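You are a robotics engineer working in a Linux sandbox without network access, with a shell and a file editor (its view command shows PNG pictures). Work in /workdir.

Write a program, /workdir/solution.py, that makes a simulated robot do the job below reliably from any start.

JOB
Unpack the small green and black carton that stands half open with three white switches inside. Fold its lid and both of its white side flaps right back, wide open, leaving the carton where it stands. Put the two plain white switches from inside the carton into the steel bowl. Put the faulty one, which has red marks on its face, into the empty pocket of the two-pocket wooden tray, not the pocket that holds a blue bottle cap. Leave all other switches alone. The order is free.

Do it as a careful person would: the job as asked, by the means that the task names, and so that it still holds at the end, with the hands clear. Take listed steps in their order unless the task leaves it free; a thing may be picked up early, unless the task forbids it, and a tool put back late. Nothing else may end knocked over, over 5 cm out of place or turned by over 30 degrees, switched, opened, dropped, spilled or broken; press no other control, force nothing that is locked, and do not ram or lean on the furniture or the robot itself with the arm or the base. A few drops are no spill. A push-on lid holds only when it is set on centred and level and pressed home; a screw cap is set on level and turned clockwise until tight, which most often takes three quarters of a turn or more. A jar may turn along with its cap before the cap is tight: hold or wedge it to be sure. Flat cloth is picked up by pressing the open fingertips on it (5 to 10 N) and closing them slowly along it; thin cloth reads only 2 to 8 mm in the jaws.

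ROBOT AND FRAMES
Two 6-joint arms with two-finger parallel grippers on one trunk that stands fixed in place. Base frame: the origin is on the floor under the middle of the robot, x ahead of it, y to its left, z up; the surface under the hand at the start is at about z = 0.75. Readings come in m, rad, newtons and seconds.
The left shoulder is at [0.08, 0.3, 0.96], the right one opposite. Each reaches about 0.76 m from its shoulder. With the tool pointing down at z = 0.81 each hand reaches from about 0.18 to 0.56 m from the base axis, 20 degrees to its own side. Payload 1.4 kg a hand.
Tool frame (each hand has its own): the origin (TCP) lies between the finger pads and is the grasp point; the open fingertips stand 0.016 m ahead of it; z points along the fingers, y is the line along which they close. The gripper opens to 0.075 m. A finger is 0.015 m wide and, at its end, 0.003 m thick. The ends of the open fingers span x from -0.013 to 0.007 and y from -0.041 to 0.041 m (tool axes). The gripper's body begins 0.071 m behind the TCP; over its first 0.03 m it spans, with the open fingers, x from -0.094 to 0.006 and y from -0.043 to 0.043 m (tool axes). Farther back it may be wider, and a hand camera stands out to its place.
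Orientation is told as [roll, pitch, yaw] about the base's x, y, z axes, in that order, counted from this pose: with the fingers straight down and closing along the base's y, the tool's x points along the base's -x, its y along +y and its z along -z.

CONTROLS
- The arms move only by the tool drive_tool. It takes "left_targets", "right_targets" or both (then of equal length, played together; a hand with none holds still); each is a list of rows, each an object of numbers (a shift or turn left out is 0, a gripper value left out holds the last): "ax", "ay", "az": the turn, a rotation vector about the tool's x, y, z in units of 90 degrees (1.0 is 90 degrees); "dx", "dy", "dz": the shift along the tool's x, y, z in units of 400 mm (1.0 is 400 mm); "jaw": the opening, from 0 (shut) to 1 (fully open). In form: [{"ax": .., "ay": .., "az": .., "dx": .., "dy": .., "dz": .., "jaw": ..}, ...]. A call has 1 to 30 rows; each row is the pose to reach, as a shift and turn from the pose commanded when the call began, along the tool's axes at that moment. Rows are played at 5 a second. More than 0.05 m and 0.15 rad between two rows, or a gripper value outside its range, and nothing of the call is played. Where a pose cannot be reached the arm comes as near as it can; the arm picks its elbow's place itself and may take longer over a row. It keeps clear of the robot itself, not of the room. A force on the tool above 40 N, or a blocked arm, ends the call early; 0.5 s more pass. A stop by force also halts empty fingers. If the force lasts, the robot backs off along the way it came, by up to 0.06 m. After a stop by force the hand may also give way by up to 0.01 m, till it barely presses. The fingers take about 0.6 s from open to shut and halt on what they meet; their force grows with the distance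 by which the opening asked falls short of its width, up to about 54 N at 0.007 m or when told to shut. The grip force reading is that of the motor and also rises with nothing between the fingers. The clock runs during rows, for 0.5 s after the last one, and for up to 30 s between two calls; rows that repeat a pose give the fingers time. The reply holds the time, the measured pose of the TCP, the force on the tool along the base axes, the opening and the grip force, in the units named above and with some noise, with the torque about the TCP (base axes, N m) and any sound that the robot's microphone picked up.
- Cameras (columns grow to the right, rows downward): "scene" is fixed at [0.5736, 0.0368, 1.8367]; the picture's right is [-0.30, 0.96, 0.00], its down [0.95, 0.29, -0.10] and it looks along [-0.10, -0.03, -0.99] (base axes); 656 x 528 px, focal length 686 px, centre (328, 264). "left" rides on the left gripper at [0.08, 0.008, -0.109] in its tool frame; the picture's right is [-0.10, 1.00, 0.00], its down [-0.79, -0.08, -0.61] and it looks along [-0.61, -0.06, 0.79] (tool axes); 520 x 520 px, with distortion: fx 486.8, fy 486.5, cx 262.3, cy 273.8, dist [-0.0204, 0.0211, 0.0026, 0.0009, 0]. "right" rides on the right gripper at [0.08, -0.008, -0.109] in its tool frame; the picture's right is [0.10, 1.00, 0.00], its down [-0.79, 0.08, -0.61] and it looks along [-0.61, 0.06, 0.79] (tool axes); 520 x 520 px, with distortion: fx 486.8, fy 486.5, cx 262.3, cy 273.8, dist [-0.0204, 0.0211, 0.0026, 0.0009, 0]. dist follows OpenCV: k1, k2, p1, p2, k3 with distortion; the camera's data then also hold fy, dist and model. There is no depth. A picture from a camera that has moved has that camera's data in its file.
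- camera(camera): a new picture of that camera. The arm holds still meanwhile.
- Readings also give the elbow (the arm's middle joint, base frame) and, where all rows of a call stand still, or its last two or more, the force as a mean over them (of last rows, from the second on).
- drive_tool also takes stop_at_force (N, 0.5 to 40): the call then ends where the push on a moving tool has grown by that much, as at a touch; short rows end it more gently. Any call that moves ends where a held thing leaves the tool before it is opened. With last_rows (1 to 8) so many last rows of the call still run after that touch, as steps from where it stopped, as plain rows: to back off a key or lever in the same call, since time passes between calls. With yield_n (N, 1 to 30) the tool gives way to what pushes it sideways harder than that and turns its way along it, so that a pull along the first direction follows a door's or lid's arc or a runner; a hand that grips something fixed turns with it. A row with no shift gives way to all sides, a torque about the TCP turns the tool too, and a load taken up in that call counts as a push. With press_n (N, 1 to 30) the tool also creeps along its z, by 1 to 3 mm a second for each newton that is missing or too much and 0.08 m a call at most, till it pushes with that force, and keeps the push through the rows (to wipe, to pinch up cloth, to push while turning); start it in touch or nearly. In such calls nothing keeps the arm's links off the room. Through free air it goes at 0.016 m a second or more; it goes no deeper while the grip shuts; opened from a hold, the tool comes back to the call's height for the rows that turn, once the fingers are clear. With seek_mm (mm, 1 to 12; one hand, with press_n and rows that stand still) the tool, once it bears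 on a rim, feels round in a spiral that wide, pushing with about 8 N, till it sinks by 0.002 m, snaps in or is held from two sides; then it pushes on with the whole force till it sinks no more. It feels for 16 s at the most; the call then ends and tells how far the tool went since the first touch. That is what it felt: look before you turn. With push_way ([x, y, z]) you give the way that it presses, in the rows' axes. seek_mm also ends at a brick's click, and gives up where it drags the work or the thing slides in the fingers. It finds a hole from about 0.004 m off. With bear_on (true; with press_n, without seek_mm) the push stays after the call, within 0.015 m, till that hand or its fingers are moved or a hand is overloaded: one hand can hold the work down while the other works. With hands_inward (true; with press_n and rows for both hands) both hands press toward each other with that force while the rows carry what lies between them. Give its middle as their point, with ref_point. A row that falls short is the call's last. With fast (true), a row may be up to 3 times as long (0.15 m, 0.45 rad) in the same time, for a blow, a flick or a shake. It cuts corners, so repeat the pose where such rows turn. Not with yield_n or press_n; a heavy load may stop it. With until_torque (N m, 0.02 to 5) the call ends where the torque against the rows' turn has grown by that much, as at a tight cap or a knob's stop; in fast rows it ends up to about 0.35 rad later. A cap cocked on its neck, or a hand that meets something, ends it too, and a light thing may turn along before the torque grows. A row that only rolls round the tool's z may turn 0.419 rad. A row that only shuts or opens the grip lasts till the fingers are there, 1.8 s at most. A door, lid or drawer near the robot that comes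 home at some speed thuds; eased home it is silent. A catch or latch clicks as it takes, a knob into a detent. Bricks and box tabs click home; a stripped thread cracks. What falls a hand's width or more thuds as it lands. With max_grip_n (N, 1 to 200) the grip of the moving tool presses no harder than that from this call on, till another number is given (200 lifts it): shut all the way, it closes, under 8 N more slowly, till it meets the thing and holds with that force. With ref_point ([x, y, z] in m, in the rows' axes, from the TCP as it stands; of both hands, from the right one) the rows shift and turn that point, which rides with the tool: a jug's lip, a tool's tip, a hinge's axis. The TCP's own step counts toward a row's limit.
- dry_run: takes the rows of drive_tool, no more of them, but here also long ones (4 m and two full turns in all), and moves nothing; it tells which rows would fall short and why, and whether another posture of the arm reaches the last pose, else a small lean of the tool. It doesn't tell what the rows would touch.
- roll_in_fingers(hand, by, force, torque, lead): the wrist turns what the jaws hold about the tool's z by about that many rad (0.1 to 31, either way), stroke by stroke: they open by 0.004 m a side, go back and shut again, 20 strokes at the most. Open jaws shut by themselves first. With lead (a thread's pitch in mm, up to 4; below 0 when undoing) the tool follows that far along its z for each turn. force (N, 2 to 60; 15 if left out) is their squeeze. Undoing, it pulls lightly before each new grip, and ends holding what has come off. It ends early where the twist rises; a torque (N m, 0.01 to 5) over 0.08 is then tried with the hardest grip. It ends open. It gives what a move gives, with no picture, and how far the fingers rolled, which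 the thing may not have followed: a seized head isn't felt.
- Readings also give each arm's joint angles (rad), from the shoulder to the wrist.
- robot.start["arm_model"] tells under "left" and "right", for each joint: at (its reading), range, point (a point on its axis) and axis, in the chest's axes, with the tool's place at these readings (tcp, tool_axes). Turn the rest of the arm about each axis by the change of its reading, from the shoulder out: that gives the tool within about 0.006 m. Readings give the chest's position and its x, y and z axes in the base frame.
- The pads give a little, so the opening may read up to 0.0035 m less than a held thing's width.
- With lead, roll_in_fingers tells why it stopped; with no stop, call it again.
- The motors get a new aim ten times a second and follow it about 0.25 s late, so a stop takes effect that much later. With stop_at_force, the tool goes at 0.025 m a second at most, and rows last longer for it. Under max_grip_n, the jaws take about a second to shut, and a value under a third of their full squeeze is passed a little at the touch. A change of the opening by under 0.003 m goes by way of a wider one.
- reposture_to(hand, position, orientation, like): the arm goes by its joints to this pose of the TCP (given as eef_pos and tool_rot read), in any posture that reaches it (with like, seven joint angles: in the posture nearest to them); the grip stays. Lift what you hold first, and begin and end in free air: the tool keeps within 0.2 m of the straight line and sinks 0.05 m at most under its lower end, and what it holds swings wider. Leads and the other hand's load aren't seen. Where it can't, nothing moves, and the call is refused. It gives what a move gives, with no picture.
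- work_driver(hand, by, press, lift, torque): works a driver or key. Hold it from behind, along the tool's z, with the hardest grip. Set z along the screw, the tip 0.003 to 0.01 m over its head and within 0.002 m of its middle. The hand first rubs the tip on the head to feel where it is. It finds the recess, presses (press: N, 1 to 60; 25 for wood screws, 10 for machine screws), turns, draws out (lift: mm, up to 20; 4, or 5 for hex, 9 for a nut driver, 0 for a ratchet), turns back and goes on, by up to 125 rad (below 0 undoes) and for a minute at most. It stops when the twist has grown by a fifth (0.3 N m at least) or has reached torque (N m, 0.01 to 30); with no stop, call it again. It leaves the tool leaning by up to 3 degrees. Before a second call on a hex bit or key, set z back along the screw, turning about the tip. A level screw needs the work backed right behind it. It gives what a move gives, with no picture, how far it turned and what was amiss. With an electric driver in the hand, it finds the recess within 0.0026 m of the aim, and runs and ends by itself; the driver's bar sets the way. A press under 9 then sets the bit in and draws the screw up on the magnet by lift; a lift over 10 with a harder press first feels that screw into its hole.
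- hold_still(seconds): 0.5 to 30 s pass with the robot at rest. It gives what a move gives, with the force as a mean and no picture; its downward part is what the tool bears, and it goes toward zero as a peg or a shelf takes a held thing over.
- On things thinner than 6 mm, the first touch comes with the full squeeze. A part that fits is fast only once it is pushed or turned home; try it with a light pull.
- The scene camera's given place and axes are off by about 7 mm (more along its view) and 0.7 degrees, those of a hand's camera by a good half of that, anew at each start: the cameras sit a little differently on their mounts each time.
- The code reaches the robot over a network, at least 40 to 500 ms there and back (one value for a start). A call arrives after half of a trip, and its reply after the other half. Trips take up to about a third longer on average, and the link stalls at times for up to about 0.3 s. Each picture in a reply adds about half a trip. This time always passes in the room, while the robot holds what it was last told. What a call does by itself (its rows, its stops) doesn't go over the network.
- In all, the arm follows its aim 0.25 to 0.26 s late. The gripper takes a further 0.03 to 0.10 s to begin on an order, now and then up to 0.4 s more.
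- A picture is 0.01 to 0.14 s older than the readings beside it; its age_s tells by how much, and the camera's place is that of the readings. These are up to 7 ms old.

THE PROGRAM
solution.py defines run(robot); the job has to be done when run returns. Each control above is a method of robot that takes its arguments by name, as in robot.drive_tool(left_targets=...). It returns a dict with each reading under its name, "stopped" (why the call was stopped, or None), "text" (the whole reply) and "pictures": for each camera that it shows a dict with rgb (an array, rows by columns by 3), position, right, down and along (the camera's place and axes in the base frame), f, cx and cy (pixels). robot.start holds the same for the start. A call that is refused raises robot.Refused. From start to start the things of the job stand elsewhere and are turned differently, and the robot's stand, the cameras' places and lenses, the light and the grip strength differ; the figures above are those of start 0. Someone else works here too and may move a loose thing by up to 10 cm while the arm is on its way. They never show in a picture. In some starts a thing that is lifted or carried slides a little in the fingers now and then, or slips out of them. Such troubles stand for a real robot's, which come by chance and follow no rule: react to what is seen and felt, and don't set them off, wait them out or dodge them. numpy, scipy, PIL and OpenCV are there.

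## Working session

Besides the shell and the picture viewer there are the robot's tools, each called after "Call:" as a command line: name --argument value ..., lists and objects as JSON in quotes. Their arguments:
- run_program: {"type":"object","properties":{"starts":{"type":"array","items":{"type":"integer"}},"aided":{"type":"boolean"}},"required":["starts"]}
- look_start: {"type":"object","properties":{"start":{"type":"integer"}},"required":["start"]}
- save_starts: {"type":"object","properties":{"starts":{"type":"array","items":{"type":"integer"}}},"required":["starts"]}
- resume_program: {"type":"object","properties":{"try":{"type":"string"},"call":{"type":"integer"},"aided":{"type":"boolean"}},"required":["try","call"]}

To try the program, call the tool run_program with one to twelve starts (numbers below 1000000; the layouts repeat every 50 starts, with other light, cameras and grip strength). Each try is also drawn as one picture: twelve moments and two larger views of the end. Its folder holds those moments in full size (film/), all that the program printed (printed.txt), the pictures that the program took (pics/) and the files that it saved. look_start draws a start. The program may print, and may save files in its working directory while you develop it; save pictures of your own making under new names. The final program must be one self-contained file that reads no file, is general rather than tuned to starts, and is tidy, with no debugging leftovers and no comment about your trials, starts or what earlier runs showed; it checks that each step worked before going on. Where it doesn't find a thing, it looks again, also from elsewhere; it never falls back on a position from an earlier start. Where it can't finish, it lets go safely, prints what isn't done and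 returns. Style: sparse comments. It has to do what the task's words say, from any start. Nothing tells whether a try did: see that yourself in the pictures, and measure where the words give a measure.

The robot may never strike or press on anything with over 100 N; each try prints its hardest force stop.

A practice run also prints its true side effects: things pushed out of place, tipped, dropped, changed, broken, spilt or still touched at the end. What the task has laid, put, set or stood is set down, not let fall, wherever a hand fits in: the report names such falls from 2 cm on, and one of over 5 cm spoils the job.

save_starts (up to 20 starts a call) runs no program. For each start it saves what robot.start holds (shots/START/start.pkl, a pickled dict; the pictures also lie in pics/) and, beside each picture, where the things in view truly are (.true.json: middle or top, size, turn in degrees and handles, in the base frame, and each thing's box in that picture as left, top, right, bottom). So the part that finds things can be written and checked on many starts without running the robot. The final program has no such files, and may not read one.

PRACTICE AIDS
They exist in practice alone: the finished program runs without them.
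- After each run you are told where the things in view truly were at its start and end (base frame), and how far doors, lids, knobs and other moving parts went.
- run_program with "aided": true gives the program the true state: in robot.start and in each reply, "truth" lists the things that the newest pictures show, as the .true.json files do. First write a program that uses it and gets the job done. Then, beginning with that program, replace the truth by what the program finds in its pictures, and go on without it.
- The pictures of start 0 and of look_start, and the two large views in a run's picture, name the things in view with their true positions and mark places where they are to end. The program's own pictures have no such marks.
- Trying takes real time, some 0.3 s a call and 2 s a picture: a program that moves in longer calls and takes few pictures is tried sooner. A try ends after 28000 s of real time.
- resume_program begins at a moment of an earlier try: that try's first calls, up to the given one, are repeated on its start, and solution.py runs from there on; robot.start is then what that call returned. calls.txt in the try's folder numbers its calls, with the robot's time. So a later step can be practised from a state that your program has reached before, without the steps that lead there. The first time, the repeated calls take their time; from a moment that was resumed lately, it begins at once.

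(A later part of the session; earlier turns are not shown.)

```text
truly, at the start (base frame, m): small pale green carton lid middle [0.571, -0.07, 0.885], turned to 86.1 degrees (shut 0.0, open 170.0); small pale green carton left flap middle [0.522, 0.015, 0.842], turned to 64.9 degrees (shut 0.0, open 175.0); small pale green carton right flap middle [0.522, -0.155, 0.842], turned to 64.9 degrees (shut 0.0, open 175.0); red-crossed returned switch middle [0.515, -0.07, 0.76], turned 180.0 degrees; divided wooden tray near part top [0.519, -0.33, 0.755], turned -180.0 degrees; piano switch middle [0.515, -0.02, 0.76], turned 180.0 degrees; steel bowl middle [0.585, 0.144, 0.773], turned 115.0 degrees; piano switch middle [0.515, -0.12, 0.76], turned 180.0 degrees; blue bottle cap middle [0.427, -0.33, 0.763], turned -180.0 degrees; divided wooden tray middle [0.475, -0.33, 0.777], turned -180.0 degrees; kitchen scale middle [0.455, 0.39, 0.759], turned 180.0 degrees; plastic cup middle [0.395, 0.16, 0.788], turned -180.0 degrees; piano switch rocker middle [0.515, -0.12, 0.771], turned to 0.0 degrees (shut 0.0, open 10.0); piano switch rocker middle [0.515, -0.07, 0.771], turned to 0.0 degrees (shut 0.0, open 10.0); small pale green carton middle [0.515, -0.07, 0.782], turned -90.0 degrees; piano switch rocker middle [0.515, -0.02, 0.771], turned to 0.0 degrees (shut 0.0, open 10.0)
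truly, at the end (base frame, m): small pale green carton lid middle [0.646, -0.07, 0.83], turned to 169.5 degrees (shut 0.0, open 170.0); small pale green carton left flap middle [0.522, 0.061, 0.816], turned to 174.3 degrees (shut 0.0, open 175.0); small pale green carton right flap middle [0.522, -0.201, 0.816], turned to 175.0 degrees (shut 0.0, open 175.0); red-crossed returned switch middle [0.52, -0.332, 0.763], turned 177.0 degrees; divided wooden tray near part top [0.519, -0.33, 0.755], turned 180.0 degrees; piano switch middle [0.597, 0.16, 0.765], turned 136.0 degrees; steel bowl middle [0.585, 0.144, 0.773], turned 115.0 degrees; piano switch middle [0.572, 0.134, 0.765], turned 149.0 degrees; kitchen scale tare button middle [0.4, 0.476, 0.769], slid to -0.0 (shut 0.0, open 0.002); blue bottle cap middle [0.427, -0.33, 0.763], turned 180.0 degrees; kitchen scale middle [0.455, 0.39, 0.759], turned 180.0 degrees; divided wooden tray middle [0.475, -0.33, 0.777], turned 180.0 degrees; piano switch rocker middle [0.52, -0.332, 0.774], turned to 0.0 degrees (shut 0.0, open 10.0); plastic cup middle [0.395, 0.16, 0.788], turned -180.0 degrees; yellow duster middle [0.625, -0.504, 0.757], its own corners [[0.731, -0.428, 0.751], [0.51, -0.41, 0.753], [0.519, -0.586, 0.751], [0.703, -0.604, 0.751]], 67% lying open
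truly, parts that move: small pale green carton lid turns from 0 (shut) to 170 (open) degrees: 86.1 at the start, 86.1 to 169.5 on the way, 169.5 at the end; small pale green carton left flap turns from 0 (shut) to 175 (open) degrees: 64.9 at the start, 64.9 to 174.3 on the way, 174.3 at the end; small pale green carton right flap turns from 0 (shut) to 175 (open) degrees: 64.9 at the start, 64.9 to 175 on the way, 175 at the end; piano switch rocker turns from 0 (shut) to 10 (open) degrees: 0 at the start, 0 to 0 on the way, 0 at the end; piano switch rocker turns from 0 (shut) to 10 (open) degrees: 0 at the start, 0 to 0 on the way, 0 at the end; piano switch rocker turns from 0 (shut) to 10 (open) degrees: 0 at the start, 0 to 0 on the way, 0 at the end; piano switch rocker turns from 0 (shut) to 10 (open) degrees: 0 at the start, 0 to 0 on the way, 0 at the end; kitchen scale tare button slides from 0 (shut) to 2 (open) mm: -0 at the start, -0 to -0 on the way, -0 at the end
Done.
cpu 58

start 437: the program ran to its end; ended at 301 s after 126 calls; force stops 0; side effects: none; picture: runs/034_start437/film.png
truly, at the start (base frame, m): small pale green carton lid middle [0.625, -0.02, 0.885], turned to 86.1 degrees (shut 0.0, open 170.0); small pale green carton left flap middle [0.576, 0.065, 0.842], turned to 64.9 degrees (shut 0.0, open 175.0); small pale green carton right flap middle [0.576, -0.105, 0.842], turned to 64.9 degrees (shut 0.0, open 175.0); red-crossed returned switch middle [0.569, -0.02, 0.76], turned 180.0 degrees; divided wooden tray near part top [0.573, -0.28, 0.755], turned -180.0 degrees; piano switch middle [0.569, 0.03, 0.76], turned 180.0 degrees; steel bowl middle [0.644, 0.257, 0.773], turned -2.0 degrees; piano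 switch middle [0.569, -0.07, 0.76], turned 180.0 degrees; blue bottle cap middle [0.481, -0.28, 0.763], turned -180.0 degrees; plastic cup middle [0.449, 0.21, 0.788], turned -180.0 degrees; divided wooden tray middle [0.529, -0.28, 0.777], turned -180.0 degrees; kitchen scale middle [0.509, 0.44, 0.759], turned 180.0 degrees; kitchen scale tare button middle [0.454, 0.526, 0.769], slid to -0.0 (shut 0.0, open 0.002); piano switch rocker middle [0.569, -0.07, 0.771], turned to 0.0 degrees (shut 0.0, open 10.0); yellow duster middle [0.675, -0.454, 0.757], its own corners [[0.781, -0.378, 0.751], [0.56, -0.36, 0.753], [0.569, -0.536, 0.751], [0.753, -0.554, 0.751]], 67% lying open; piano switch rocker middle [0.569, 0.03, 0.771], turned to 0.0 degrees (shut 0.0, open 10.0)
truly, at the end (base frame, m): small pale green carton lid middle [0.7, -0.02, 0.829], turned to 170.0 degrees (shut 0.0, open 170.0); small pale green carton left flap middle [0.576, 0.111, 0.816], turned to 175.0 degrees (shut 0.0, open 175.0); small pale green carton right flap middle [0.576, -0.151, 0.816], turned to 175.0 degrees (shut 0.0, open 175.0); red-crossed returned switch middle [0.576, -0.28, 0.763], turned -178.0 degrees; divided wooden tray near part top [0.573, -0.28, 0.755], turned -180.0 degrees; piano switch middle [0.648, 0.275, 0.765], turned 175.0 degrees; steel bowl middle [0.644, 0.257, 0.773], turned -2.0 degrees; piano switch middle [0.639, 0.242, 0.767], turned 152.0 degrees; kitchen scale tare button middle [0.454, 0.526, 0.769], slid to -0.0 (shut 0.0, open 0.002); blue bottle cap middle [0.481, -0.28, 0.763], turned -180.0 degrees; kitchen scale middle [0.509, 0.44, 0.759], turned 180.0 degrees; plastic cup middle [0.449, 0.21, 0.788], turned -180.0 degrees; divided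 wooden tray middle [0.529, -0.28, 0.777], turned -180.0 degrees; piano switch rocker middle [0.576, -0.28, 0.774], turned to 0.0 degrees (shut 0.0, open 10.0)
truly, parts that move: small pale green carton lid turns from 0 (shut) to 170 (open) degrees: 86.1 at the start, 86.1 to 170 on the way, 170 at the end; small pale green carton left flap turns from 0 (shut) to 175 (open) degrees: 64.9 at the start, 64.9 to 175 on the way, 175 at the end; small pale green carton right flap turns from 0 (shut) to 175 (open) degrees: 64.9 at the start, 64.9 to 175 on the way, 175 at the end; kitchen scale tare button slides from 0 (shut) to 2 (open) mm: -0 at the start, -0 to -0 on the way, -0 at the end; piano switch rocker turns from 0 (shut) to 10 (open) degrees: 0 at the start, 0 to 0 on the way, 0 at the end; piano switch rocker turns from 0 (shut) to 10 (open) degrees: 0 at the start, 0 to 0 on the way, 0 at the end; piano switch rocker turns from 0 (shut) to 10 (open) degrees: 0 at the start, 0 to 0 on the way, 0 at the end; piano switch rocker turns from 0 (shut) to 10 (open) degrees: -0 at the start, -0 to -0 on the way, -0 at the end
Done.
cpu 54

start 438: the program ran to its end; ended at 310 s after 126 calls; force stops 0; side effects: none; picture: runs/034_start438/film.png
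truly, at the start (base frame, m): small pale green carton lid middle [0.564, 0.03, 0.885], turned to 86.1 degrees (shut 0.0, open 170.0); small pale green carton left flap middle [0.515, 0.115, 0.842], turned to 64.9 degrees (shut 0.0, open 175.0); small pale green carton right flap middle [0.515, -0.055, 0.842], turned to 64.9 degrees (shut 0.0, open 175.0); red-crossed returned switch middle [0.508, 0.03, 0.76], turned 180.0 degrees; divided wooden tray near part top [0.512, -0.23, 0.755], turned -180.0 degrees; piano switch middle [0.508, 0.08, 0.76], turned 180.0 degrees; steel bowl middle [0.602, 0.234, 0.773], turned 41.0 degrees; piano switch middle [0.508, -0.02, 0.76], turned 180.0 degrees; plastic cup middle [0.388, 0.26, 0.788], turned -180.0 degrees; blue bottle cap middle [0.42, -0.23, 0.763], turned -180.0 degrees; divided wooden tray middle [0.468, -0.23, 0.777], turned -180.0 degrees; kitchen scale middle [0.448, 0.49, 0.759], turned 180.0 degrees; piano switch rocker middle [0.508, 0.08, 0.771], turned to 0.0 degrees (shut 0.0, open 10.0); yellow duster middle [0.625, -0.404, 0.757], its own corners [[0.731, -0.328, 0.751], [0.51, -0.31, 0.753], [0.519, -0.486, 0.751], [0.703, -0.504, 0.751]], 67% lying open; kitchen scale tare button middle [0.393, 0.576, 0.769], slid to -0.0 (shut 0.0, open 0.002); piano switch rocker middle [0.508, 0.03, 0.771], turned to 0.0 degrees (shut 0.0, open 10.0)
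truly, at the end (base frame, m): small pale green carton lid middle [0.639, 0.03, 0.829], turned to 170.0 degrees (shut 0.0, open 170.0); small pale green carton left flap middle [0.515, 0.161, 0.816], turned to 175.0 degrees (shut 0.0, open 175.0); small pale green carton right flap middle [0.515, -0.101, 0.816], turned to 175.0 degrees (shut 0.0, open 175.0); red-crossed returned switch middle [0.513, -0.232, 0.763], turned -174.0 degrees; divided wooden tray near part top [0.512, -0.23, 0.755], turned -180.0 degrees; piano switch middle [0.6, 0.215, 0.765], turned -177.0 degrees; steel bowl middle [0.602, 0.234, 0.773], turned 41.0 degrees; piano switch middle [0.6, 0.25, 0.765], turned -169.0 degrees; plastic cup middle [0.388, 0.26, 0.788], turned -180.0 degrees; kitchen scale middle [0.448, 0.49, 0.759], turned 180.0 degrees; kitchen scale tare button middle [0.393, 0.576, 0.769], slid to -0.0 (shut 0.0, open 0.002); blue bottle cap middle [0.42, -0.23, 0.763], turned -180.0 degrees; divided wooden tray middle [0.468, -0.23, 0.777], turned -180.0 degrees; piano switch rocker middle [0.513, -0.232, 0.774], turned to 0.0 degrees (shut 0.0, open 10.0); piano switch rocker middle [0.6, 0.25, 0.776], turned to 0.0 degrees (shut 0.0, open 10.0); yellow duster middle [0.625, -0.404, 0.757], its own corners [[0.731, -0.328, 0.751], [0.51, -0.31, 0.753], [0.519, -0.486, 0.751], [0.703, -0.504, 0.751]], 67% lying open
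truly, parts that move: small pale green carton lid turns from 0 (shut) to 170 (open) degrees: 86.1 at the start, 86.1 to 170 on the way, 170 at the end; small pale green carton left flap turns from 0 (shut) to 175 (open) degrees: 64.9 at the start, 64.9 to 175 on the way, 175 at the end; small pale green carton right flap turns from 0 (shut) to 175 (open) degrees: 64.9 at the start, 64.9 to 175 on the way, 175 at the end; piano switch rocker turns from 0 (shut) to 10 (open) degrees: 0 at the start, 0 to 0 on the way, 0 at the end; kitchen scale tare button slides from 0 (shut) to 2 (open) mm: -0 at the start, -0 to -0 on the way, -0 at the end; piano switch rocker turns from 0 (shut) to 10 (open) degrees: 0 at the start, 0 to 0 on the way, 0 at the end; piano switch rocker turns from 0 (shut) to 10 (open) degrees: 0 at the start, 0 to 0 on the way, 0 at the end; piano switch rocker turns from 0 (shut) to 10 (open) degrees: 0 at the start, 0 to 0 on the way, 0 at the end
Done.
cpu 58

start 440: the program ran to its end; ended at 312 s after 125 calls; force stops 0; side effects: none; picture: runs/034_start440/film.png
truly, at the start (base frame, m): small pale green carton lid middle [0.607, -0.02, 0.885], turned to 86.1 degrees (shut 0.0, open 170.0); small pale green carton left flap middle [0.558, 0.065, 0.842], turned to 64.9 degrees (shut 0.0, open 175.0); small pale green carton right flap middle [0.558, -0.105, 0.842], turned to 64.9 degrees (shut 0.0, open 175.0); red-crossed returned switch middle [0.551, -0.02, 0.76], turned 180.0 degrees; divided wooden tray near part top [0.555, -0.28, 0.755], turned -180.0 degrees; piano switch middle [0.551, 0.03, 0.76], turned 180.0 degrees; steel bowl middle [0.614, 0.176, 0.773], turned -84.0 degrees; piano switch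 middle [0.551, -0.07, 0.76], turned 180.0 degrees; blue bottle cap middle [0.463, -0.28, 0.763], turned -180.0 degrees; plastic cup middle [0.431, 0.21, 0.788], turned -180.0 degrees; divided wooden tray middle [0.511, -0.28, 0.777], turned -180.0 degrees; kitchen scale middle [0.491, 0.44, 0.759], turned 180.0 degrees; kitchen scale tare button middle [0.436, 0.526, 0.769], slid to -0.0 (shut 0.0, open 0.002); piano switch rocker middle [0.551, -0.07, 0.771], turned to 0.0 degrees (shut 0.0, open 10.0); piano switch rocker middle [0.551, 0.03, 0.771], turned to 0.0 degrees (shut 0.0, open 10.0); piano switch rocker middle [0.551, -0.02, 0.771], turned to 0.0 degrees (shut 0.0, open 10.0)
truly, at the end (base frame, m): small pale green carton lid middle [0.682, -0.02, 0.829], turned to 170.0 degrees (shut 0.0, open 170.0); small pale green carton left flap middle [0.558, 0.112, 0.816], turned to 175.0 degrees (shut 0.0, open 175.0); small pale green carton right flap middle [0.557, -0.151, 0.816], turned to 174.6 degrees (shut 0.0, open 175.0); red-crossed returned switch middle [0.556, -0.28, 0.763], turned -179.0 degrees; divided wooden tray near part top [0.555, -0.28, 0.755], turned -180.0 degrees; piano switch middle [0.631, 0.166, 0.765], turned -133.0 degrees; steel bowl middle [0.614, 0.176, 0.773], turned -84.0 degrees; piano switch middle [0.602, 0.187, 0.767], turned 136.0 degrees; kitchen scale tare button middle [0.436, 0.526, 0.769], slid to -0.0 (shut 0.0, open 0.002); blue bottle cap middle [0.463, -0.28, 0.763], turned -180.0 degrees; kitchen scale middle [0.491, 0.44, 0.759], turned 180.0 degrees; plastic cup middle [0.431, 0.21, 0.788], turned -180.0 degrees; divided wooden tray middle [0.511, -0.28, 0.777], turned -180.0 degrees; piano switch rocker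 middle [0.556, -0.28, 0.774], turned to 0.0 degrees (shut 0.0, open 10.0)
truly, parts that move: small pale green carton lid turns from 0 (shut) to 170 (open) degrees: 86.1 at the start, 86.1 to 170 on the way, 170 at the end; small pale green carton left flap turns from 0 (shut) to 175 (open) degrees: 64.9 at the start, 64.9 to 175 on the way, 175 at the end; small pale green carton right flap turns from 0 (shut) to 175 (open) degrees: 64.9 at the start, 64.9 to 174.6 on the way, 174.6 at the end; kitchen scale tare button slides from 0 (shut) to 2 (open) mm: -0 at the start, -0 to -0 on the way, -0 at the end; piano switch rocker turns from 0 (shut) to 10 (open) degrees: 0 at the start, 0 to 0 on the way, 0 at the end; piano switch rocker turns from 0 (shut) to 10 (open) degrees: 0 at the start, 0 to 0 on the way, 0 at the end; piano switch rocker turns from 0 (shut) to 10 (open) degrees: 0 at the start, 0 to 0 on the way, 0 at the end; piano switch rocker turns from 0 (shut) to 10 (open) degrees: 0 at the start, 0 to 0 on the way, 0 at the end
Done.
cpu 57

start 441: the program ran to its end; ended at 290 s after 126 calls; force stops 0; side effects: none; picture: runs/034_start441/film.png
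truly, at the start (base frame, m): small pale green carton lid middle [0.666, 0.03, 0.885], turned to 86.1 degrees (shut 0.0, open 170.0); small pale green carton left flap middle [0.617, 0.115, 0.842], turned to 64.9 degrees (shut 0.0, open 175.0); small pale green carton right flap middle [0.617, -0.055, 0.842], turned to 64.9 degrees (shut 0.0, open 175.0); red-crossed returned switch middle [0.61, 0.03, 0.76], turned 180.0 degrees; divided wooden tray near part top [0.614, -0.23, 0.755], turned -180.0 degrees; piano switch middle [0.61, 0.08, 0.76], turned 180.0 degrees; steel bowl middle [0.651, 0.27, 0.773], turned 27.0 degrees; piano switch middle [0.61, -0.02, 0.76], turned 180.0 degrees; plastic cup middle [0.49, 0.26, 0.788], turned -180.0 degrees; blue bottle cap middle [0.522, -0.23, 0.763], turned -180.0 degrees; divided wooden tray middle [0.57, -0.23, 0.777], turned -180.0 degrees; kitchen scale middle [0.55, 0.49, 0.759], turned 180.0 degrees; yellow duster middle [0.625, -0.404, 0.757], its own corners [[0.731, -0.328, 0.751], [0.51, -0.31, 0.753], [0.519, -0.486, 0.751], [0.703, -0.504, 0.751]], 67% lying open; piano switch rocker middle [0.61, 0.08, 0.771], turned to 0.0 degrees (shut 0.0, open 10.0); piano switch rocker middle [0.61, 0.03, 0.771], turned to 0.0 degrees (shut 0.0, open 10.0); small pale green carton middle [0.61, 0.03, 0.782], turned -90.0 degrees
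truly, at the end (base frame, m): small pale green carton lid middle [0.74, 0.03, 0.831], turned to 168.4 degrees (shut 0.0, open 170.0); small pale green carton left flap middle [0.617, 0.161, 0.816], turned to 174.4 degrees (shut 0.0, open 175.0); small pale green carton right flap middle [0.617, -0.101, 0.816], turned to 174.0 degrees (shut 0.0, open 175.0); red-crossed returned switch middle [0.612, -0.232, 0.763], turned -174.0 degrees; divided wooden tray near part top [0.614, -0.23, 0.755], turned 180.0 degrees; piano switch middle [0.653, 0.291, 0.765], turned 168.0 degrees; steel bowl middle [0.651, 0.27, 0.773], turned 27.0 degrees; piano switch middle [0.648, 0.252, 0.765], turned 151.0 degrees; plastic cup middle [0.49, 0.26, 0.788], turned -180.0 degrees; kitchen scale middle [0.55, 0.49, 0.759], turned 180.0 degrees; blue bottle cap middle [0.522, -0.23, 0.763], turned 180.0 degrees; divided wooden tray middle [0.57, -0.23, 0.777], turned 180.0 degrees; yellow duster middle [0.625, -0.404, 0.757], its own corners [[0.731, -0.328, 0.751], [0.51, -0.31, 0.753], [0.519, -0.486, 0.751], [0.703, -0.504, 0.751]], 67% lying open; piano switch rocker middle [0.612, -0.232, 0.774], turned to 0.0 degrees (shut 0.0, open 10.0)
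truly, parts that move: small pale green carton lid turns from 0 (shut) to 170 (open) degrees: 86.1 at the start, 86.1 to 168.4 on the way, 168.4 at the end; small pale green carton left flap turns from 0 (shut) to 175 (open) degrees: 64.9 at the start, 64.9 to 174.4 on the way, 174.4 at the end; small pale green carton right flap turns from 0 (shut) to 175 (open) degrees: 64.9 at the start, 64.9 to 174 on the way, 174 at the end; piano switch rocker turns from 0 (shut) to 10 (open) degrees: 0 at the start, 0 to 0 on the way, 0 at the end; piano switch rocker turns from 0 (shut) to 10 (open) degrees: 0 at the start, 0 to 0 on the way, 0 at the end; piano switch rocker turns from 0 (shut) to 10 (open) degrees: 0 at the start, 0 to 0 on the way, 0 at the end; piano switch rocker turns from 0 (shut) to 10 (open) degrees: 0 at the start, 0 to 0 on the way, 0 at the end; amber battery catch turns from 0 (shut) to 12 (open) degrees: -0 at the start, -0 to -0 on the way, -0 at the end
Done.
cpu 53

start 442: the program ran to its end; ended at 312 s after 126 calls; force stops 0; side effects: none; picture: runs/034_start442/film.png
truly, at the start (base frame, m): small pale green carton lid middle [0.566, 0.026, 0.885], turned to 86.1 degrees (shut 0.0, open 170.0); small pale green carton left flap middle [0.517, 0.111, 0.842], turned to 64.9 degrees (shut 0.0, open 175.0); small pale green carton right flap middle [0.517, -0.059, 0.842], turned to 64.9 degrees (shut 0.0, open 175.0); red-crossed returned switch middle [0.51, 0.026, 0.76], turned 180.0 degrees; divided wooden tray near part top [0.514, -0.234, 0.755], turned -180.0 degrees; piano switch middle [0.51, 0.076, 0.76], turned 180.0 degrees; steel bowl middle [0.575, 0.257, 0.773], turned 94.0 degrees; piano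 switch middle [0.51, -0.024, 0.76], turned 180.0 degrees; plastic cup middle [0.39, 0.256, 0.788], turned -180.0 degrees; blue bottle cap middle [0.422, -0.234, 0.763], turned -180.0 degrees; divided wooden tray middle [0.47, -0.234, 0.777], turned -180.0 degrees; kitchen scale middle [0.45, 0.486, 0.759], turned -180.0 degrees; yellow duster middle [0.575, -0.454, 0.757], its own corners [[0.681, -0.378, 0.751], [0.46, -0.36, 0.753], [0.469, -0.536, 0.751], [0.653, -0.554, 0.751]], 67% lying open; piano switch rocker middle [0.51, 0.076, 0.771], turned to 0.0 degrees (shut 0.0, open 10.0); piano switch rocker middle [0.51, 0.026, 0.771], turned to 0.0 degrees (shut 0.0, open 10.0); small pale green carton middle [0.51, 0.026, 0.782], turned -90.0 degrees
truly, at the end (base frame, m): small pale green carton lid middle [0.64, 0.026, 0.831], turned to 168.4 degrees (shut 0.0, open 170.0); small pale green carton left flap middle [0.517, 0.157, 0.816], turned to 173.7 degrees (shut 0.0, open 175.0); small pale green carton right flap middle [0.517, -0.105, 0.816], turned to 173.6 degrees (shut 0.0, open 175.0); red-crossed returned switch middle [0.515, -0.235, 0.763], turned -173.0 degrees; divided wooden tray near part top [0.514, -0.234, 0.755], turned -180.0 degrees; piano switch middle [0.58, 0.279, 0.765], turned 169.0 degrees; steel bowl middle [0.575, 0.258, 0.773], turned 94.0 degrees; piano switch middle [0.575, 0.243, 0.765], turned 172.0 degrees; plastic cup middle [0.39, 0.256, 0.788], turned -180.0 degrees; kitchen scale middle [0.45, 0.486, 0.759], turned -180.0 degrees; blue bottle cap middle [0.422, -0.234, 0.763], turned -180.0 degrees; divided wooden tray middle [0.47, -0.234, 0.777], turned -180.0 degrees; piano switch rocker middle [0.515, -0.235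, 0.774], turned to 0.0 degrees (shut 0.0, open 10.0); yellow duster middle [0.575, -0.454, 0.757], its own corners [[0.681, -0.378, 0.751], [0.46, -0.36, 0.753], [0.469, -0.536, 0.751], [0.653, -0.554, 0.751]], 67% lying open; piano switch rocker middle [0.58, 0.279, 0.776], turned to 0.0 degrees (shut 0.0, open 10.0); piano switch rocker middle [0.575, 0.243, 0.776], turned to 0.0 degrees (shut 0.0, open 10.0)
truly, parts that move: small pale green carton lid turns from 0 (shut) to 170 (open) degrees: 86.1 at the start, 86.1 to 168.4 on the way, 168.4 at the end; small pale green carton left flap turns from 0 (shut) to 175 (open) degrees: 64.9 at the start, 64.9 to 173.7 on the way, 173.7 at the end; small pale green carton right flap turns from 0 (shut) to 175 (open) degrees: 64.9 at the start, 64.9 to 173.6 on the way, 173.6 at the end; piano switch rocker turns from 0 (shut) to 10 (open) degrees: 0 at the start, 0 to 0 on the way, 0 at the end; piano switch rocker turns from 0 (shut) to 10 (open) degrees: 0 at the start, 0 to 0 on the way, -0 at the end; piano switch rocker turns from 0 (shut) to 10 (open) degrees: 0 at the start, 0 to 0 on the way, 0 at the end; piano switch rocker turns from 0 (shut) to 10 (open) degrees: 0 at the start, 0 to 0 on the way, 0 at the end; piano switch rocker turns from 0 (shut) to 10 (open) degrees: 0 at the start, 0 to 0 on the way, 0 at the end
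Done.
cpu 60

start 445: the program ran to its end; ended at 324 s after 124 calls; force stops 0; side effects: none; picture: runs/034_start445/film.png
truly, at the start (base frame, m): small pale green carton lid middle [0.612, -0.02, 0.885], turned to 86.1 degrees (shut 0.0, open 170.0); small pale green carton left flap middle [0.563, 0.065, 0.842], turned to 64.9 degrees (shut 0.0, open 175.0); small pale green carton right flap middle [0.563, -0.105, 0.842], turned to 64.9 degrees (shut 0.0, open 175.0); red-crossed returned switch middle [0.556, -0.02, 0.76], turned 180.0 degrees; divided wooden tray near part top [0.56, -0.28, 0.755], turned -180.0 degrees; piano switch middle [0.556, 0.03, 0.76], turned 180.0 degrees; steel bowl middle [0.649, 0.196, 0.773], turned -66.0 degrees; piano switch middle [0.556, -0.07, 0.76], turned 180.0 degrees; blue bottle cap middle [0.468, -0.28, 0.763], turned -180.0 degrees; plastic cup middle [0.436, 0.21, 0.788], turned -180.0 degrees; divided wooden tray middle [0.516, -0.28, 0.777], turned -180.0 degrees; kitchen scale middle [0.496, 0.44, 0.759], turned 180.0 degrees; piano switch rocker middle [0.556, -0.07, 0.771], turned to 0.0 degrees (shut 0.0, open 10.0); piano switch rocker middle [0.556, 0.03, 0.771], turned to 0.0 degrees (shut 0.0, open 10.0); yellow duster middle [0.675, -0.454, 0.757], its own corners [[0.781, -0.378, 0.751], [0.56, -0.36, 0.753], [0.569, -0.536, 0.751], [0.753, -0.554, 0.751]], 67% lying open; piano switch rocker middle [0.556, -0.02, 0.771], turned to 0.0 degrees (shut 0.0, open 10.0)
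truly, at the end (base frame, m): small pale green carton lid middle [0.687, -0.02, 0.831], turned to 168.6 degrees (shut 0.0, open 170.0); small pale green carton left flap middle [0.563, 0.111, 0.816], turned to 174.2 degrees (shut 0.0, open 175.0); small pale green carton right flap middle [0.563, -0.151, 0.816], turned to 175.0 degrees (shut 0.0, open 175.0); red-crossed returned switch middle [0.561, -0.278, 0.763], turned -179.0 degrees; divided wooden tray near part top [0.56, -0.28, 0.755], turned 180.0 degrees; piano switch middle [0.736, 0.172, 0.765], turned 160.0 degrees; steel bowl middle [0.733, 0.157, 0.773], turned -67.0 degrees; piano switch middle [0.723, 0.144, 0.765], turned 153.0 degrees; blue bottle cap middle [0.468, -0.28, 0.763], turned 180.0 degrees; kitchen scale middle [0.496, 0.44, 0.759], turned 180.0 degrees; plastic cup middle [0.436, 0.21, 0.788], turned -180.0 degrees; divided wooden tray middle [0.516, -0.28, 0.777], turned 180.0 degrees; piano switch rocker middle [0.561, -0.278, 0.774], turned to 0.0 degrees (shut 0.0, open 10.0)
truly, parts that move: small pale green carton lid turns from 0 (shut) to 170 (open) degrees: 86.1 at the start, 86.1 to 168.6 on the way, 168.6 at the end; small pale green carton left flap turns from 0 (shut) to 175 (open) degrees: 64.9 at the start, 64.9 to 174.2 on the way, 174.2 at the end; small pale green carton right flap turns from 0 (shut) to 175 (open) degrees: 64.9 at the start, 64.9 to 175 on the way, 175 at the end; piano switch rocker turns from 0 (shut) to 10 (open) degrees: 0 at the start, 0 to 0 on the way, 0 at the end; piano switch rocker turns from 0 (shut) to 10 (open) degrees: 0 at the start, 0 to 0 on the way, 0 at the end; piano switch rocker turns from 0 (shut) to 10 (open) degrees: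 0 at the start, 0 to 0 on the way, -0 at the end; piano switch rocker turns from 0 (shut) to 10 (open) degrees: 0 at the start, 0 to 0 on the way, 0 at the end; piano switch rocker turns from 0 (shut) to 10 (open) degrees: -0 at the start, -0 to -0 on the way, -0 at the end
Done.
cpu 56

start 446: the program ran to its end; ended at 295 s after 124 calls; force stops 0; side effects: none; picture: runs/034_start446/film.png
truly, at the start (base frame, m): small pale green carton lid middle [0.616, -0.02, 0.885], turned to 86.1 degrees (shut 0.0, open 170.0); small pale green carton left flap middle [0.567, 0.065, 0.842], turned to 64.9 degrees (shut 0.0, open 175.0); small pale green carton right flap middle [0.567, -0.105, 0.842], turned to 64.9 degrees (shut 0.0, open 175.0); red-crossed returned switch middle [0.56, -0.02, 0.76], turned 180.0 degrees; divided wooden tray near part top [0.564, -0.28, 0.755], turned -180.0 degrees; piano switch middle [0.56, 0.03, 0.76], turned 180.0 degrees; steel bowl middle [0.707, 0.288, 0.773], turned 56.0 degrees; piano switch middle [0.56, -0.07, 0.76], turned 180.0 degrees; blue bottle cap middle [0.472, -0.28, 0.763], turned -180.0 degrees; plastic cup middle [0.44, 0.21, 0.788], turned -180.0 degrees; divided wooden tray middle [0.52, -0.28, 0.777], turned -180.0 degrees; kitchen scale middle [0.5, 0.44, 0.759], turned 180.0 degrees; kitchen scale tare button middle [0.445, 0.526, 0.769], slid to -0.0 (shut 0.0, open 0.002); yellow duster middle [0.575, -0.454, 0.757], its own corners [[0.681, -0.378, 0.751], [0.46, -0.36, 0.753], [0.469, -0.536, 0.751], [0.653, -0.554, 0.751]], 67% lying open; piano switch rocker middle [0.56, -0.07, 0.771], turned to 0.0 degrees (shut 0.0, open 10.0); piano switch rocker middle [0.56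, 0.03, 0.771], turned to 0.0 degrees (shut 0.0, open 10.0)
truly, at the end (base frame, m): small pale green carton lid middle [0.691, -0.02, 0.829], turned to 170.0 degrees (shut 0.0, open 170.0); small pale green carton left flap middle [0.567, 0.111, 0.816], turned to 173.7 degrees (shut 0.0, open 175.0); small pale green carton right flap middle [0.567, -0.151, 0.816], turned to 175.0 degrees (shut 0.0, open 175.0); red-crossed returned switch middle [0.566, -0.28, 0.763], turned -177.0 degrees; divided wooden tray near part top [0.564, -0.28, 0.755], turned -180.0 degrees; piano switch middle [0.706, 0.272, 0.765], turned 171.0 degrees; steel bowl middle [0.707, 0.288, 0.773], turned 56.0 degrees; piano switch middle [0.708, 0.309, 0.765], turned -175.0 degrees; kitchen scale tare button middle [0.445, 0.526, 0.769], slid to -0.0 (shut 0.0, open 0.002); blue bottle cap middle [0.472, -0.28, 0.763], turned -180.0 degrees; kitchen scale middle [0.5, 0.44, 0.759], turned 180.0 degrees; plastic cup middle [0.44, 0.21, 0.788], turned -180.0 degrees; divided wooden tray middle [0.52, -0.28, 0.777], turned -180.0 degrees; piano switch rocker middle [0.566, -0.28, 0.774], turned to 0.0 degrees (shut 0.0, open 10.0); yellow duster middle [0.575, -0.454, 0.757], its own corners [[0.681, -0.378, 0.751], [0.46, -0.36, 0.753], [0.469, -0.536, 0.751], [0.653, -0.554, 0.751]], 67% lying open
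truly, parts that move: small pale green carton lid turns from 0 (shut) to 170 (open) degrees: 86.1 at the start, 86.1 to 170 on the way, 170 at the end; small pale green carton left flap turns from 0 (shut) to 175 (open) degrees: 64.9 at the start, 64.9 to 173.7 on the way, 173.7 at the end; small pale green carton right flap turns from 0 (shut) to 175 (open) degrees: 64.9 at the start, 64.9 to 175 on the way, 175 at the end; kitchen scale tare button slides from 0 (shut) to 2 (open) mm: -0 at the start, -0 to -0 on the way, -0 at the end; piano switch rocker turns from 0 (shut) to 10 (open) degrees: 0 at the start, 0 to 0 on the way, 0 at the end; piano switch rocker turns from 0 (shut) to 10 (open) degrees: 0 at the start, 0 to 0 on the way, 0 at the end; piano switch rocker turns from 0 (shut) to 10 (open) degrees: 0 at the start, 0 to 0 on the way, 0 at the end; piano switch rocker turns from 0 (shut) to 10 (open) degrees: 0 at the start, 0 to 0 on the way, 0 at the end
Done.
cpu 54

start 447: the program ran to its end; ended at 323 s after 135 calls; force stops 0; side effects: none; picture: runs/034_start447/film.png
truly, at the start (base frame, m): small pale green carton lid middle [0.616, -0.01, 0.885], turned to 86.1 degrees (shut 0.0, open 170.0); small pale green carton left flap middle [0.567, 0.075, 0.842], turned to 64.9 degrees (shut 0.0, open 175.0); small pale green carton right flap middle [0.567, -0.095, 0.842], turned to 64.9 degrees (shut 0.0, open 175.0); red-crossed returned switch middle [0.56, -0.01, 0.76], turned 180.0 degrees; divided wooden tray near part top [0.564, -0.27, 0.755], turned -180.0 degrees; piano switch middle [0.56, 0.04, 0.76], turned 180.0 degrees; steel bowl middle [0.698, 0.204, 0.773], turned 139.0 degrees; piano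 switch middle [0.56, -0.06, 0.76], turned 180.0 degrees; plastic cup middle [0.44, 0.22, 0.788], turned -180.0 degrees; blue bottle cap middle [0.472, -0.27, 0.763], turned -180.0 degrees; divided wooden tray middle [0.52, -0.27, 0.777], turned -180.0 degrees; kitchen scale middle [0.5, 0.45, 0.759], turned 180.0 degrees; piano switch rocker middle [0.56, -0.06, 0.771], turned to 0.0 degrees (shut 0.0, open 10.0); yellow duster middle [0.625, -0.504, 0.757], its own corners [[0.731, -0.428, 0.751], [0.51, -0.41, 0.753], [0.519, -0.586, 0.751], [0.703, -0.604, 0.751]], 67% lying open; piano switch rocker middle [0.56, 0.04, 0.771], turned to 0.0 degrees (shut 0.0, open 10.0); piano switch rocker middle [0.56, -0.01, 0.771], turned to 0.0 degrees (shut 0.0, open 10.0)
truly, at the end (base frame, m): small pale green carton lid middle [0.691, -0.01, 0.829], turned to 170.0 degrees (shut 0.0, open 170.0); small pale green carton left flap middle [0.567, 0.121, 0.816], turned to 173.9 degrees (shut 0.0, open 175.0); small pale green carton right flap middle [0.567, -0.141, 0.816], turned to 174.4 degrees (shut 0.0, open 175.0); red-crossed returned switch middle [0.565, -0.271, 0.763], turned -170.0 degrees; divided wooden tray near part top [0.564, -0.27, 0.755], turned -180.0 degrees; piano switch middle [0.702, 0.223, 0.765], turned 179.0 degrees; steel bowl middle [0.698, 0.204, 0.773], turned 138.0 degrees; piano switch middle [0.692, 0.186, 0.765], turned 172.0 degrees; plastic cup middle [0.44, 0.22, 0.788], turned -180.0 degrees; kitchen scale middle [0.5, 0.45, 0.759], turned 180.0 degrees; blue bottle cap middle [0.472, -0.27, 0.763], turned -180.0 degrees; divided wooden tray middle [0.52, -0.27, 0.777], turned -180.0 degrees; piano switch rocker middle [0.565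, -0.271, 0.774], turned to 0.0 degrees (shut 0.0, open 10.0); yellow duster middle [0.625, -0.504, 0.757], its own corners [[0.731, -0.428, 0.751], [0.51, -0.41, 0.753], [0.519, -0.586, 0.751], [0.703, -0.604, 0.751]], 67% lying open
truly, parts that move: small pale green carton lid turns from 0 (shut) to 170 (open) degrees: 86.1 at the start, 86.1 to 170 on the way, 170 at the end; small pale green carton left flap turns from 0 (shut) to 175 (open) degrees: 64.9 at the start, 64.9 to 173.9 on the way, 173.9 at the end; small pale green carton right flap turns from 0 (shut) to 175 (open) degrees: 64.9 at the start, 64.9 to 174.4 on the way, 174.4 at the end; piano switch rocker turns from 0 (shut) to 10 (open) degrees: 0 at the start, 0 to 0 on the way, 0 at the end; piano switch rocker turns from 0 (shut) to 10 (open) degrees: 0 at the start, 0 to 0 on the way, 0 at the end; piano switch rocker turns from 0 (shut) to 10 (open) degrees: 0 at the start, 0 to 0 on the way, 0 at the end; piano switch rocker turns from 0 (shut) to 10 (open) degrees: 0 at the start, 0 to 0 on the way, 0 at the end; piano switch rocker turns from 0 (shut) to 10 (open) degrees: 0 at the start, 0 to 0 on the way, 0 at the end
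Looking again: the switch has moved
Done.
cpu 70
```

```bash
cd /workdir; python3 dev/marg.py 034; grep -nE "track bowl|align \w+ bowl|pushed|at place|at switch" runs/034_start445/notes.txt | cut -c1-220
```

```text
034_start433 | ca al 0.84 h82 z2.7 tr 0.61 | tr al 0.66 h164 z2.3 tr 0.89 | bo al 0.79 h51 z1.9 tr 1.00 | grasp gap 8 dz -2..3 | put gap 7 dz -3..-1 fall 10 | retries 0
034_start434 | ca al 0.74 h138 z2.6 tr 0.61 | tr al 0.67 h154 z1.9 tr 0.96 | bo al 0.79 h47 z2.0 tr 0.68 | grasp gap 7 dz -1..1 | put gap 7 dz -2..-0 fall 6 | retries 0
034_start435 | ca al 0.82 h78 z3.1 tr 0.68 | tr al 0.63 h136 z2.2 tr 0.93 | bo al 0.74 h50 z2.5 tr 0.83 | grasp gap 8 dz -2..2 | put gap 7 dz -2..0 fall 8 | retries 0
034_start436 | ca al 0.80 h71 z2.4 tr 0.65 | tr al 0.67 h139 z2.8 tr 0.91 | bo al 0.85 h53 z2.2 tr 0.93 | grasp gap 8 dz -1..0 | put gap 7 dz -1..-0 fall 8 | retries 0
034_start437 | ca al 0.77 h92 z2.6 tr 0.61 | tr al 0.60 h149 z2.0 tr 0.84 | bo al 0.81 h54 z2.7 tr 0.84 | grasp gap 8 dz 1..2 | put gap 7 dz -2..1 fall 8 | retries 0
034_start438 | ca al 0.74 h77 z2.5 tr 0.50 | tr al 0.62 h155 z2.6 tr 0.73 | bo al 0.71 h43 z1.8 tr 0.67 | grasp gap 8 dz -2..1 | put gap 7 dz -2..-1 fall 10 | retries 0
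034_start440 | ca al 0.83 h80 z2.0 tr 0.54 | tr al 0.68 h164 z1.8 tr 0.93 | bo al 0.83 h36 z2.0 tr 0.96 | grasp gap 8 dz -1..1 | put gap 7 dz -5..-1 fall 12 | retries 0
034_start441 | ca al 0.69 h102 z3.2 tr 0.68 | tr al 0.66 h145 z2.2 tr 0.91 | bo al 0.86 h52 z2.1 tr 0.60 | grasp gap 7 dz -0..2 | put gap 7 dz -2..-1 fall 9 | retries 0
034_start442 | ca al 0.71 h75 z2.6 tr 0.65 | tr al 0.61 h129 z2.9 tr 0.90 | bo al 0.68 h48 z3.4 tr 0.91 | grasp gap 8 dz -0..1 | put gap 7 dz -0..1 fall 11 | retries 0
034_start445 | ca al 0.73 h99 z3.4 tr 0.51 | tr al 0.63 h160 z1.8 tr 0.72 | bo al 0.64 h36 z2.3 tr 0.83 | grasp gap 7 dz -1..0 | put gap 7 dz -1..0 fall 14 | retries 0
034_start446 | ca al 0.77 h81 z2.8 tr 0.63 | tr al 0.61 h142 z3.9 tr 0.83 | bo al 0.88 h52 z2.7 tr 0.84 | grasp gap 8 dz -2..1 | put gap 7 dz -1..-1 fall 10 | retries 0
034_start447 | ca al 0.80 h102 z3.5 tr 0.62 | tr al 0.66 h141 z2.6 tr 0.88 | bo al 0.79 h53 z2.3 tr 0.91 | grasp gap 6 dz -2..2 | put gap 7 dz -2..-0 fall 11 | retries 1
3:[5 t10] track bowl [(0.83, 1.0, [637.3, 191.2], 0.0)]
9:[10 t34] pushed left 4 tilt 52 elbow 102 miss [-0.2, -0.1, -1.1] err [-0.0, -0.4, -0.6, -0.7, 0.9, 0.6] [-13.7, -5.4, -1.4, 6.5, -2.1, -6.2]
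14:[15 t45] track bowl [(0.95, 1.0, [721.1, 150.8], 0.0), (0.14, 1.0, [613.6, 203.4], 0.0)]
20:[20 t66] pushed right 5 tilt 69 elbow 120 miss [0.7, -1.0, -0.2] err [0.4, -0.5, -0.2, 0.4, -1.1, -0.4] [-8.7, -5.8, -0.8, 3.6, 0.7, -2.3]
25:[25 t78] track bowl [(0.91, 1.0, [721.1, 150.8], 0.0)]
31:[31 t98] pushed right 3 tilt 54 elbow 35 miss [-1.0, -0.1, -2.7] err [0.1, -0.4, -0.2, 0.7, -1.2, -0.4] [-10.6, -3.6, -0.6, 3.5, 0.8, -2.3]
36:[36 t110] track bowl [(0.88, 1.0, [721.1, 150.9], 0.0)]
49:[46 t132] at switch right cost 0.0 gap 8.5 tilt 27 elbow 40 miss [0.8, 0.9, -0.0] F [-4.9, -3.1, 0.8] w 0.0439 
54:[56 t152] at place right cost 0.0 gap 10.0 tilt 27 elbow 75 miss [0.4, -0.1, -0.9] F [-5.0, -0.6, 1.5] w 0.0255 ([-0.7, 0.0, -0.2], [-0.0, -0.0], 'fall', 0.0)
59:[62 t166] track bowl [(0.89, 1.0, [721.1, 150.8], 0.0)]
72:[72 t191] at switch left cost 2.5 gap 7.5 tilt 42 elbow 58 miss [-0.1, -0.2, 0.5] F [-4.1, 2.9, 1.4] w 0.0438 
73:[76 t200] align left bowl sc 0.86 n 52 |z| 1.5 moved [-0.7, 1.7] ang [0.0] true 
74:[78 t205] align left bowl sc 0.75 n 65 |z| 1.2 moved [-0.3, 0.6] ang [0.0] true 
75:[80 t208] align left bowl sc 0.89 n 92 |z| 2.0 moved [-1.2, -1.4] ang [0.0] true 
76:[82 t211] at place left cost 2.4 gap 7.6 tilt 53 elbow 32 miss [0.3, -1.6, 0.1] F [-7.9, 1.6, 1.3] w 0.0258 ([-5.9, -10.7, 10.0], [-1.1, 18.6], 'fall', 6.4)
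77:[86 t221] align left bowl sc 0.97 n 64 |z| 1.4 moved [-0.5, 1.4] ang [0.0] true 
81:[88 t227] track bowl [(0.98, 1.0, [720.6, 151.4], 0.0)]
94:[97 t251] at switch left cost 2.2 gap 7.4 tilt 45 elbow 48 miss [1.2, -0.3, -1.2] F [-4.9, 4.5, 0.8] w 0.0441 
95:[101 t260] align left bowl sc 0.90 n 50 |z| 1.5 moved [-0.5, 1.3] ang [0.0] true 
96:[103 t265] align left bowl sc 0.85 n 60 |z| 2.0 moved [-0.2, 0.3] ang [0.0] true 
97:[105 t268] align left bowl sc 0.85 n 102 |z| 2.3 moved [-0.8, -1.6] ang [0.0] true 
98:[107 t272] align left bowl sc 0.64 n 57 |z| 2.3 moved [-0.0, -0.3] ang [0.0] true 
99:[107 t272] at place left cost 5.1 gap 7.2 tilt 53 elbow 34 miss [0.6, -0.8, -0.4] F [-8.7, 2.4, 1.8] w 0.0256 ([-8.6, -7.9, 2.4], [-1.5, -17.3], 'fall', 13.6)
100:[111 t282] align left bowl sc 0.92 n 59 |z| 1.1 moved [-1.2, 0.6] ang [0.0] true 
104:[113 t288] track bowl [(0.95, 1.0, [720.6, 151.4], 0.0)]
111:[117 t301] track bowl [(1.0, 1.0, [720.6, 151.3], 0.0)]
118:[121 t312] track bowl [(0.94, 1.0, [720.6, 151.4], 0.0)]
```

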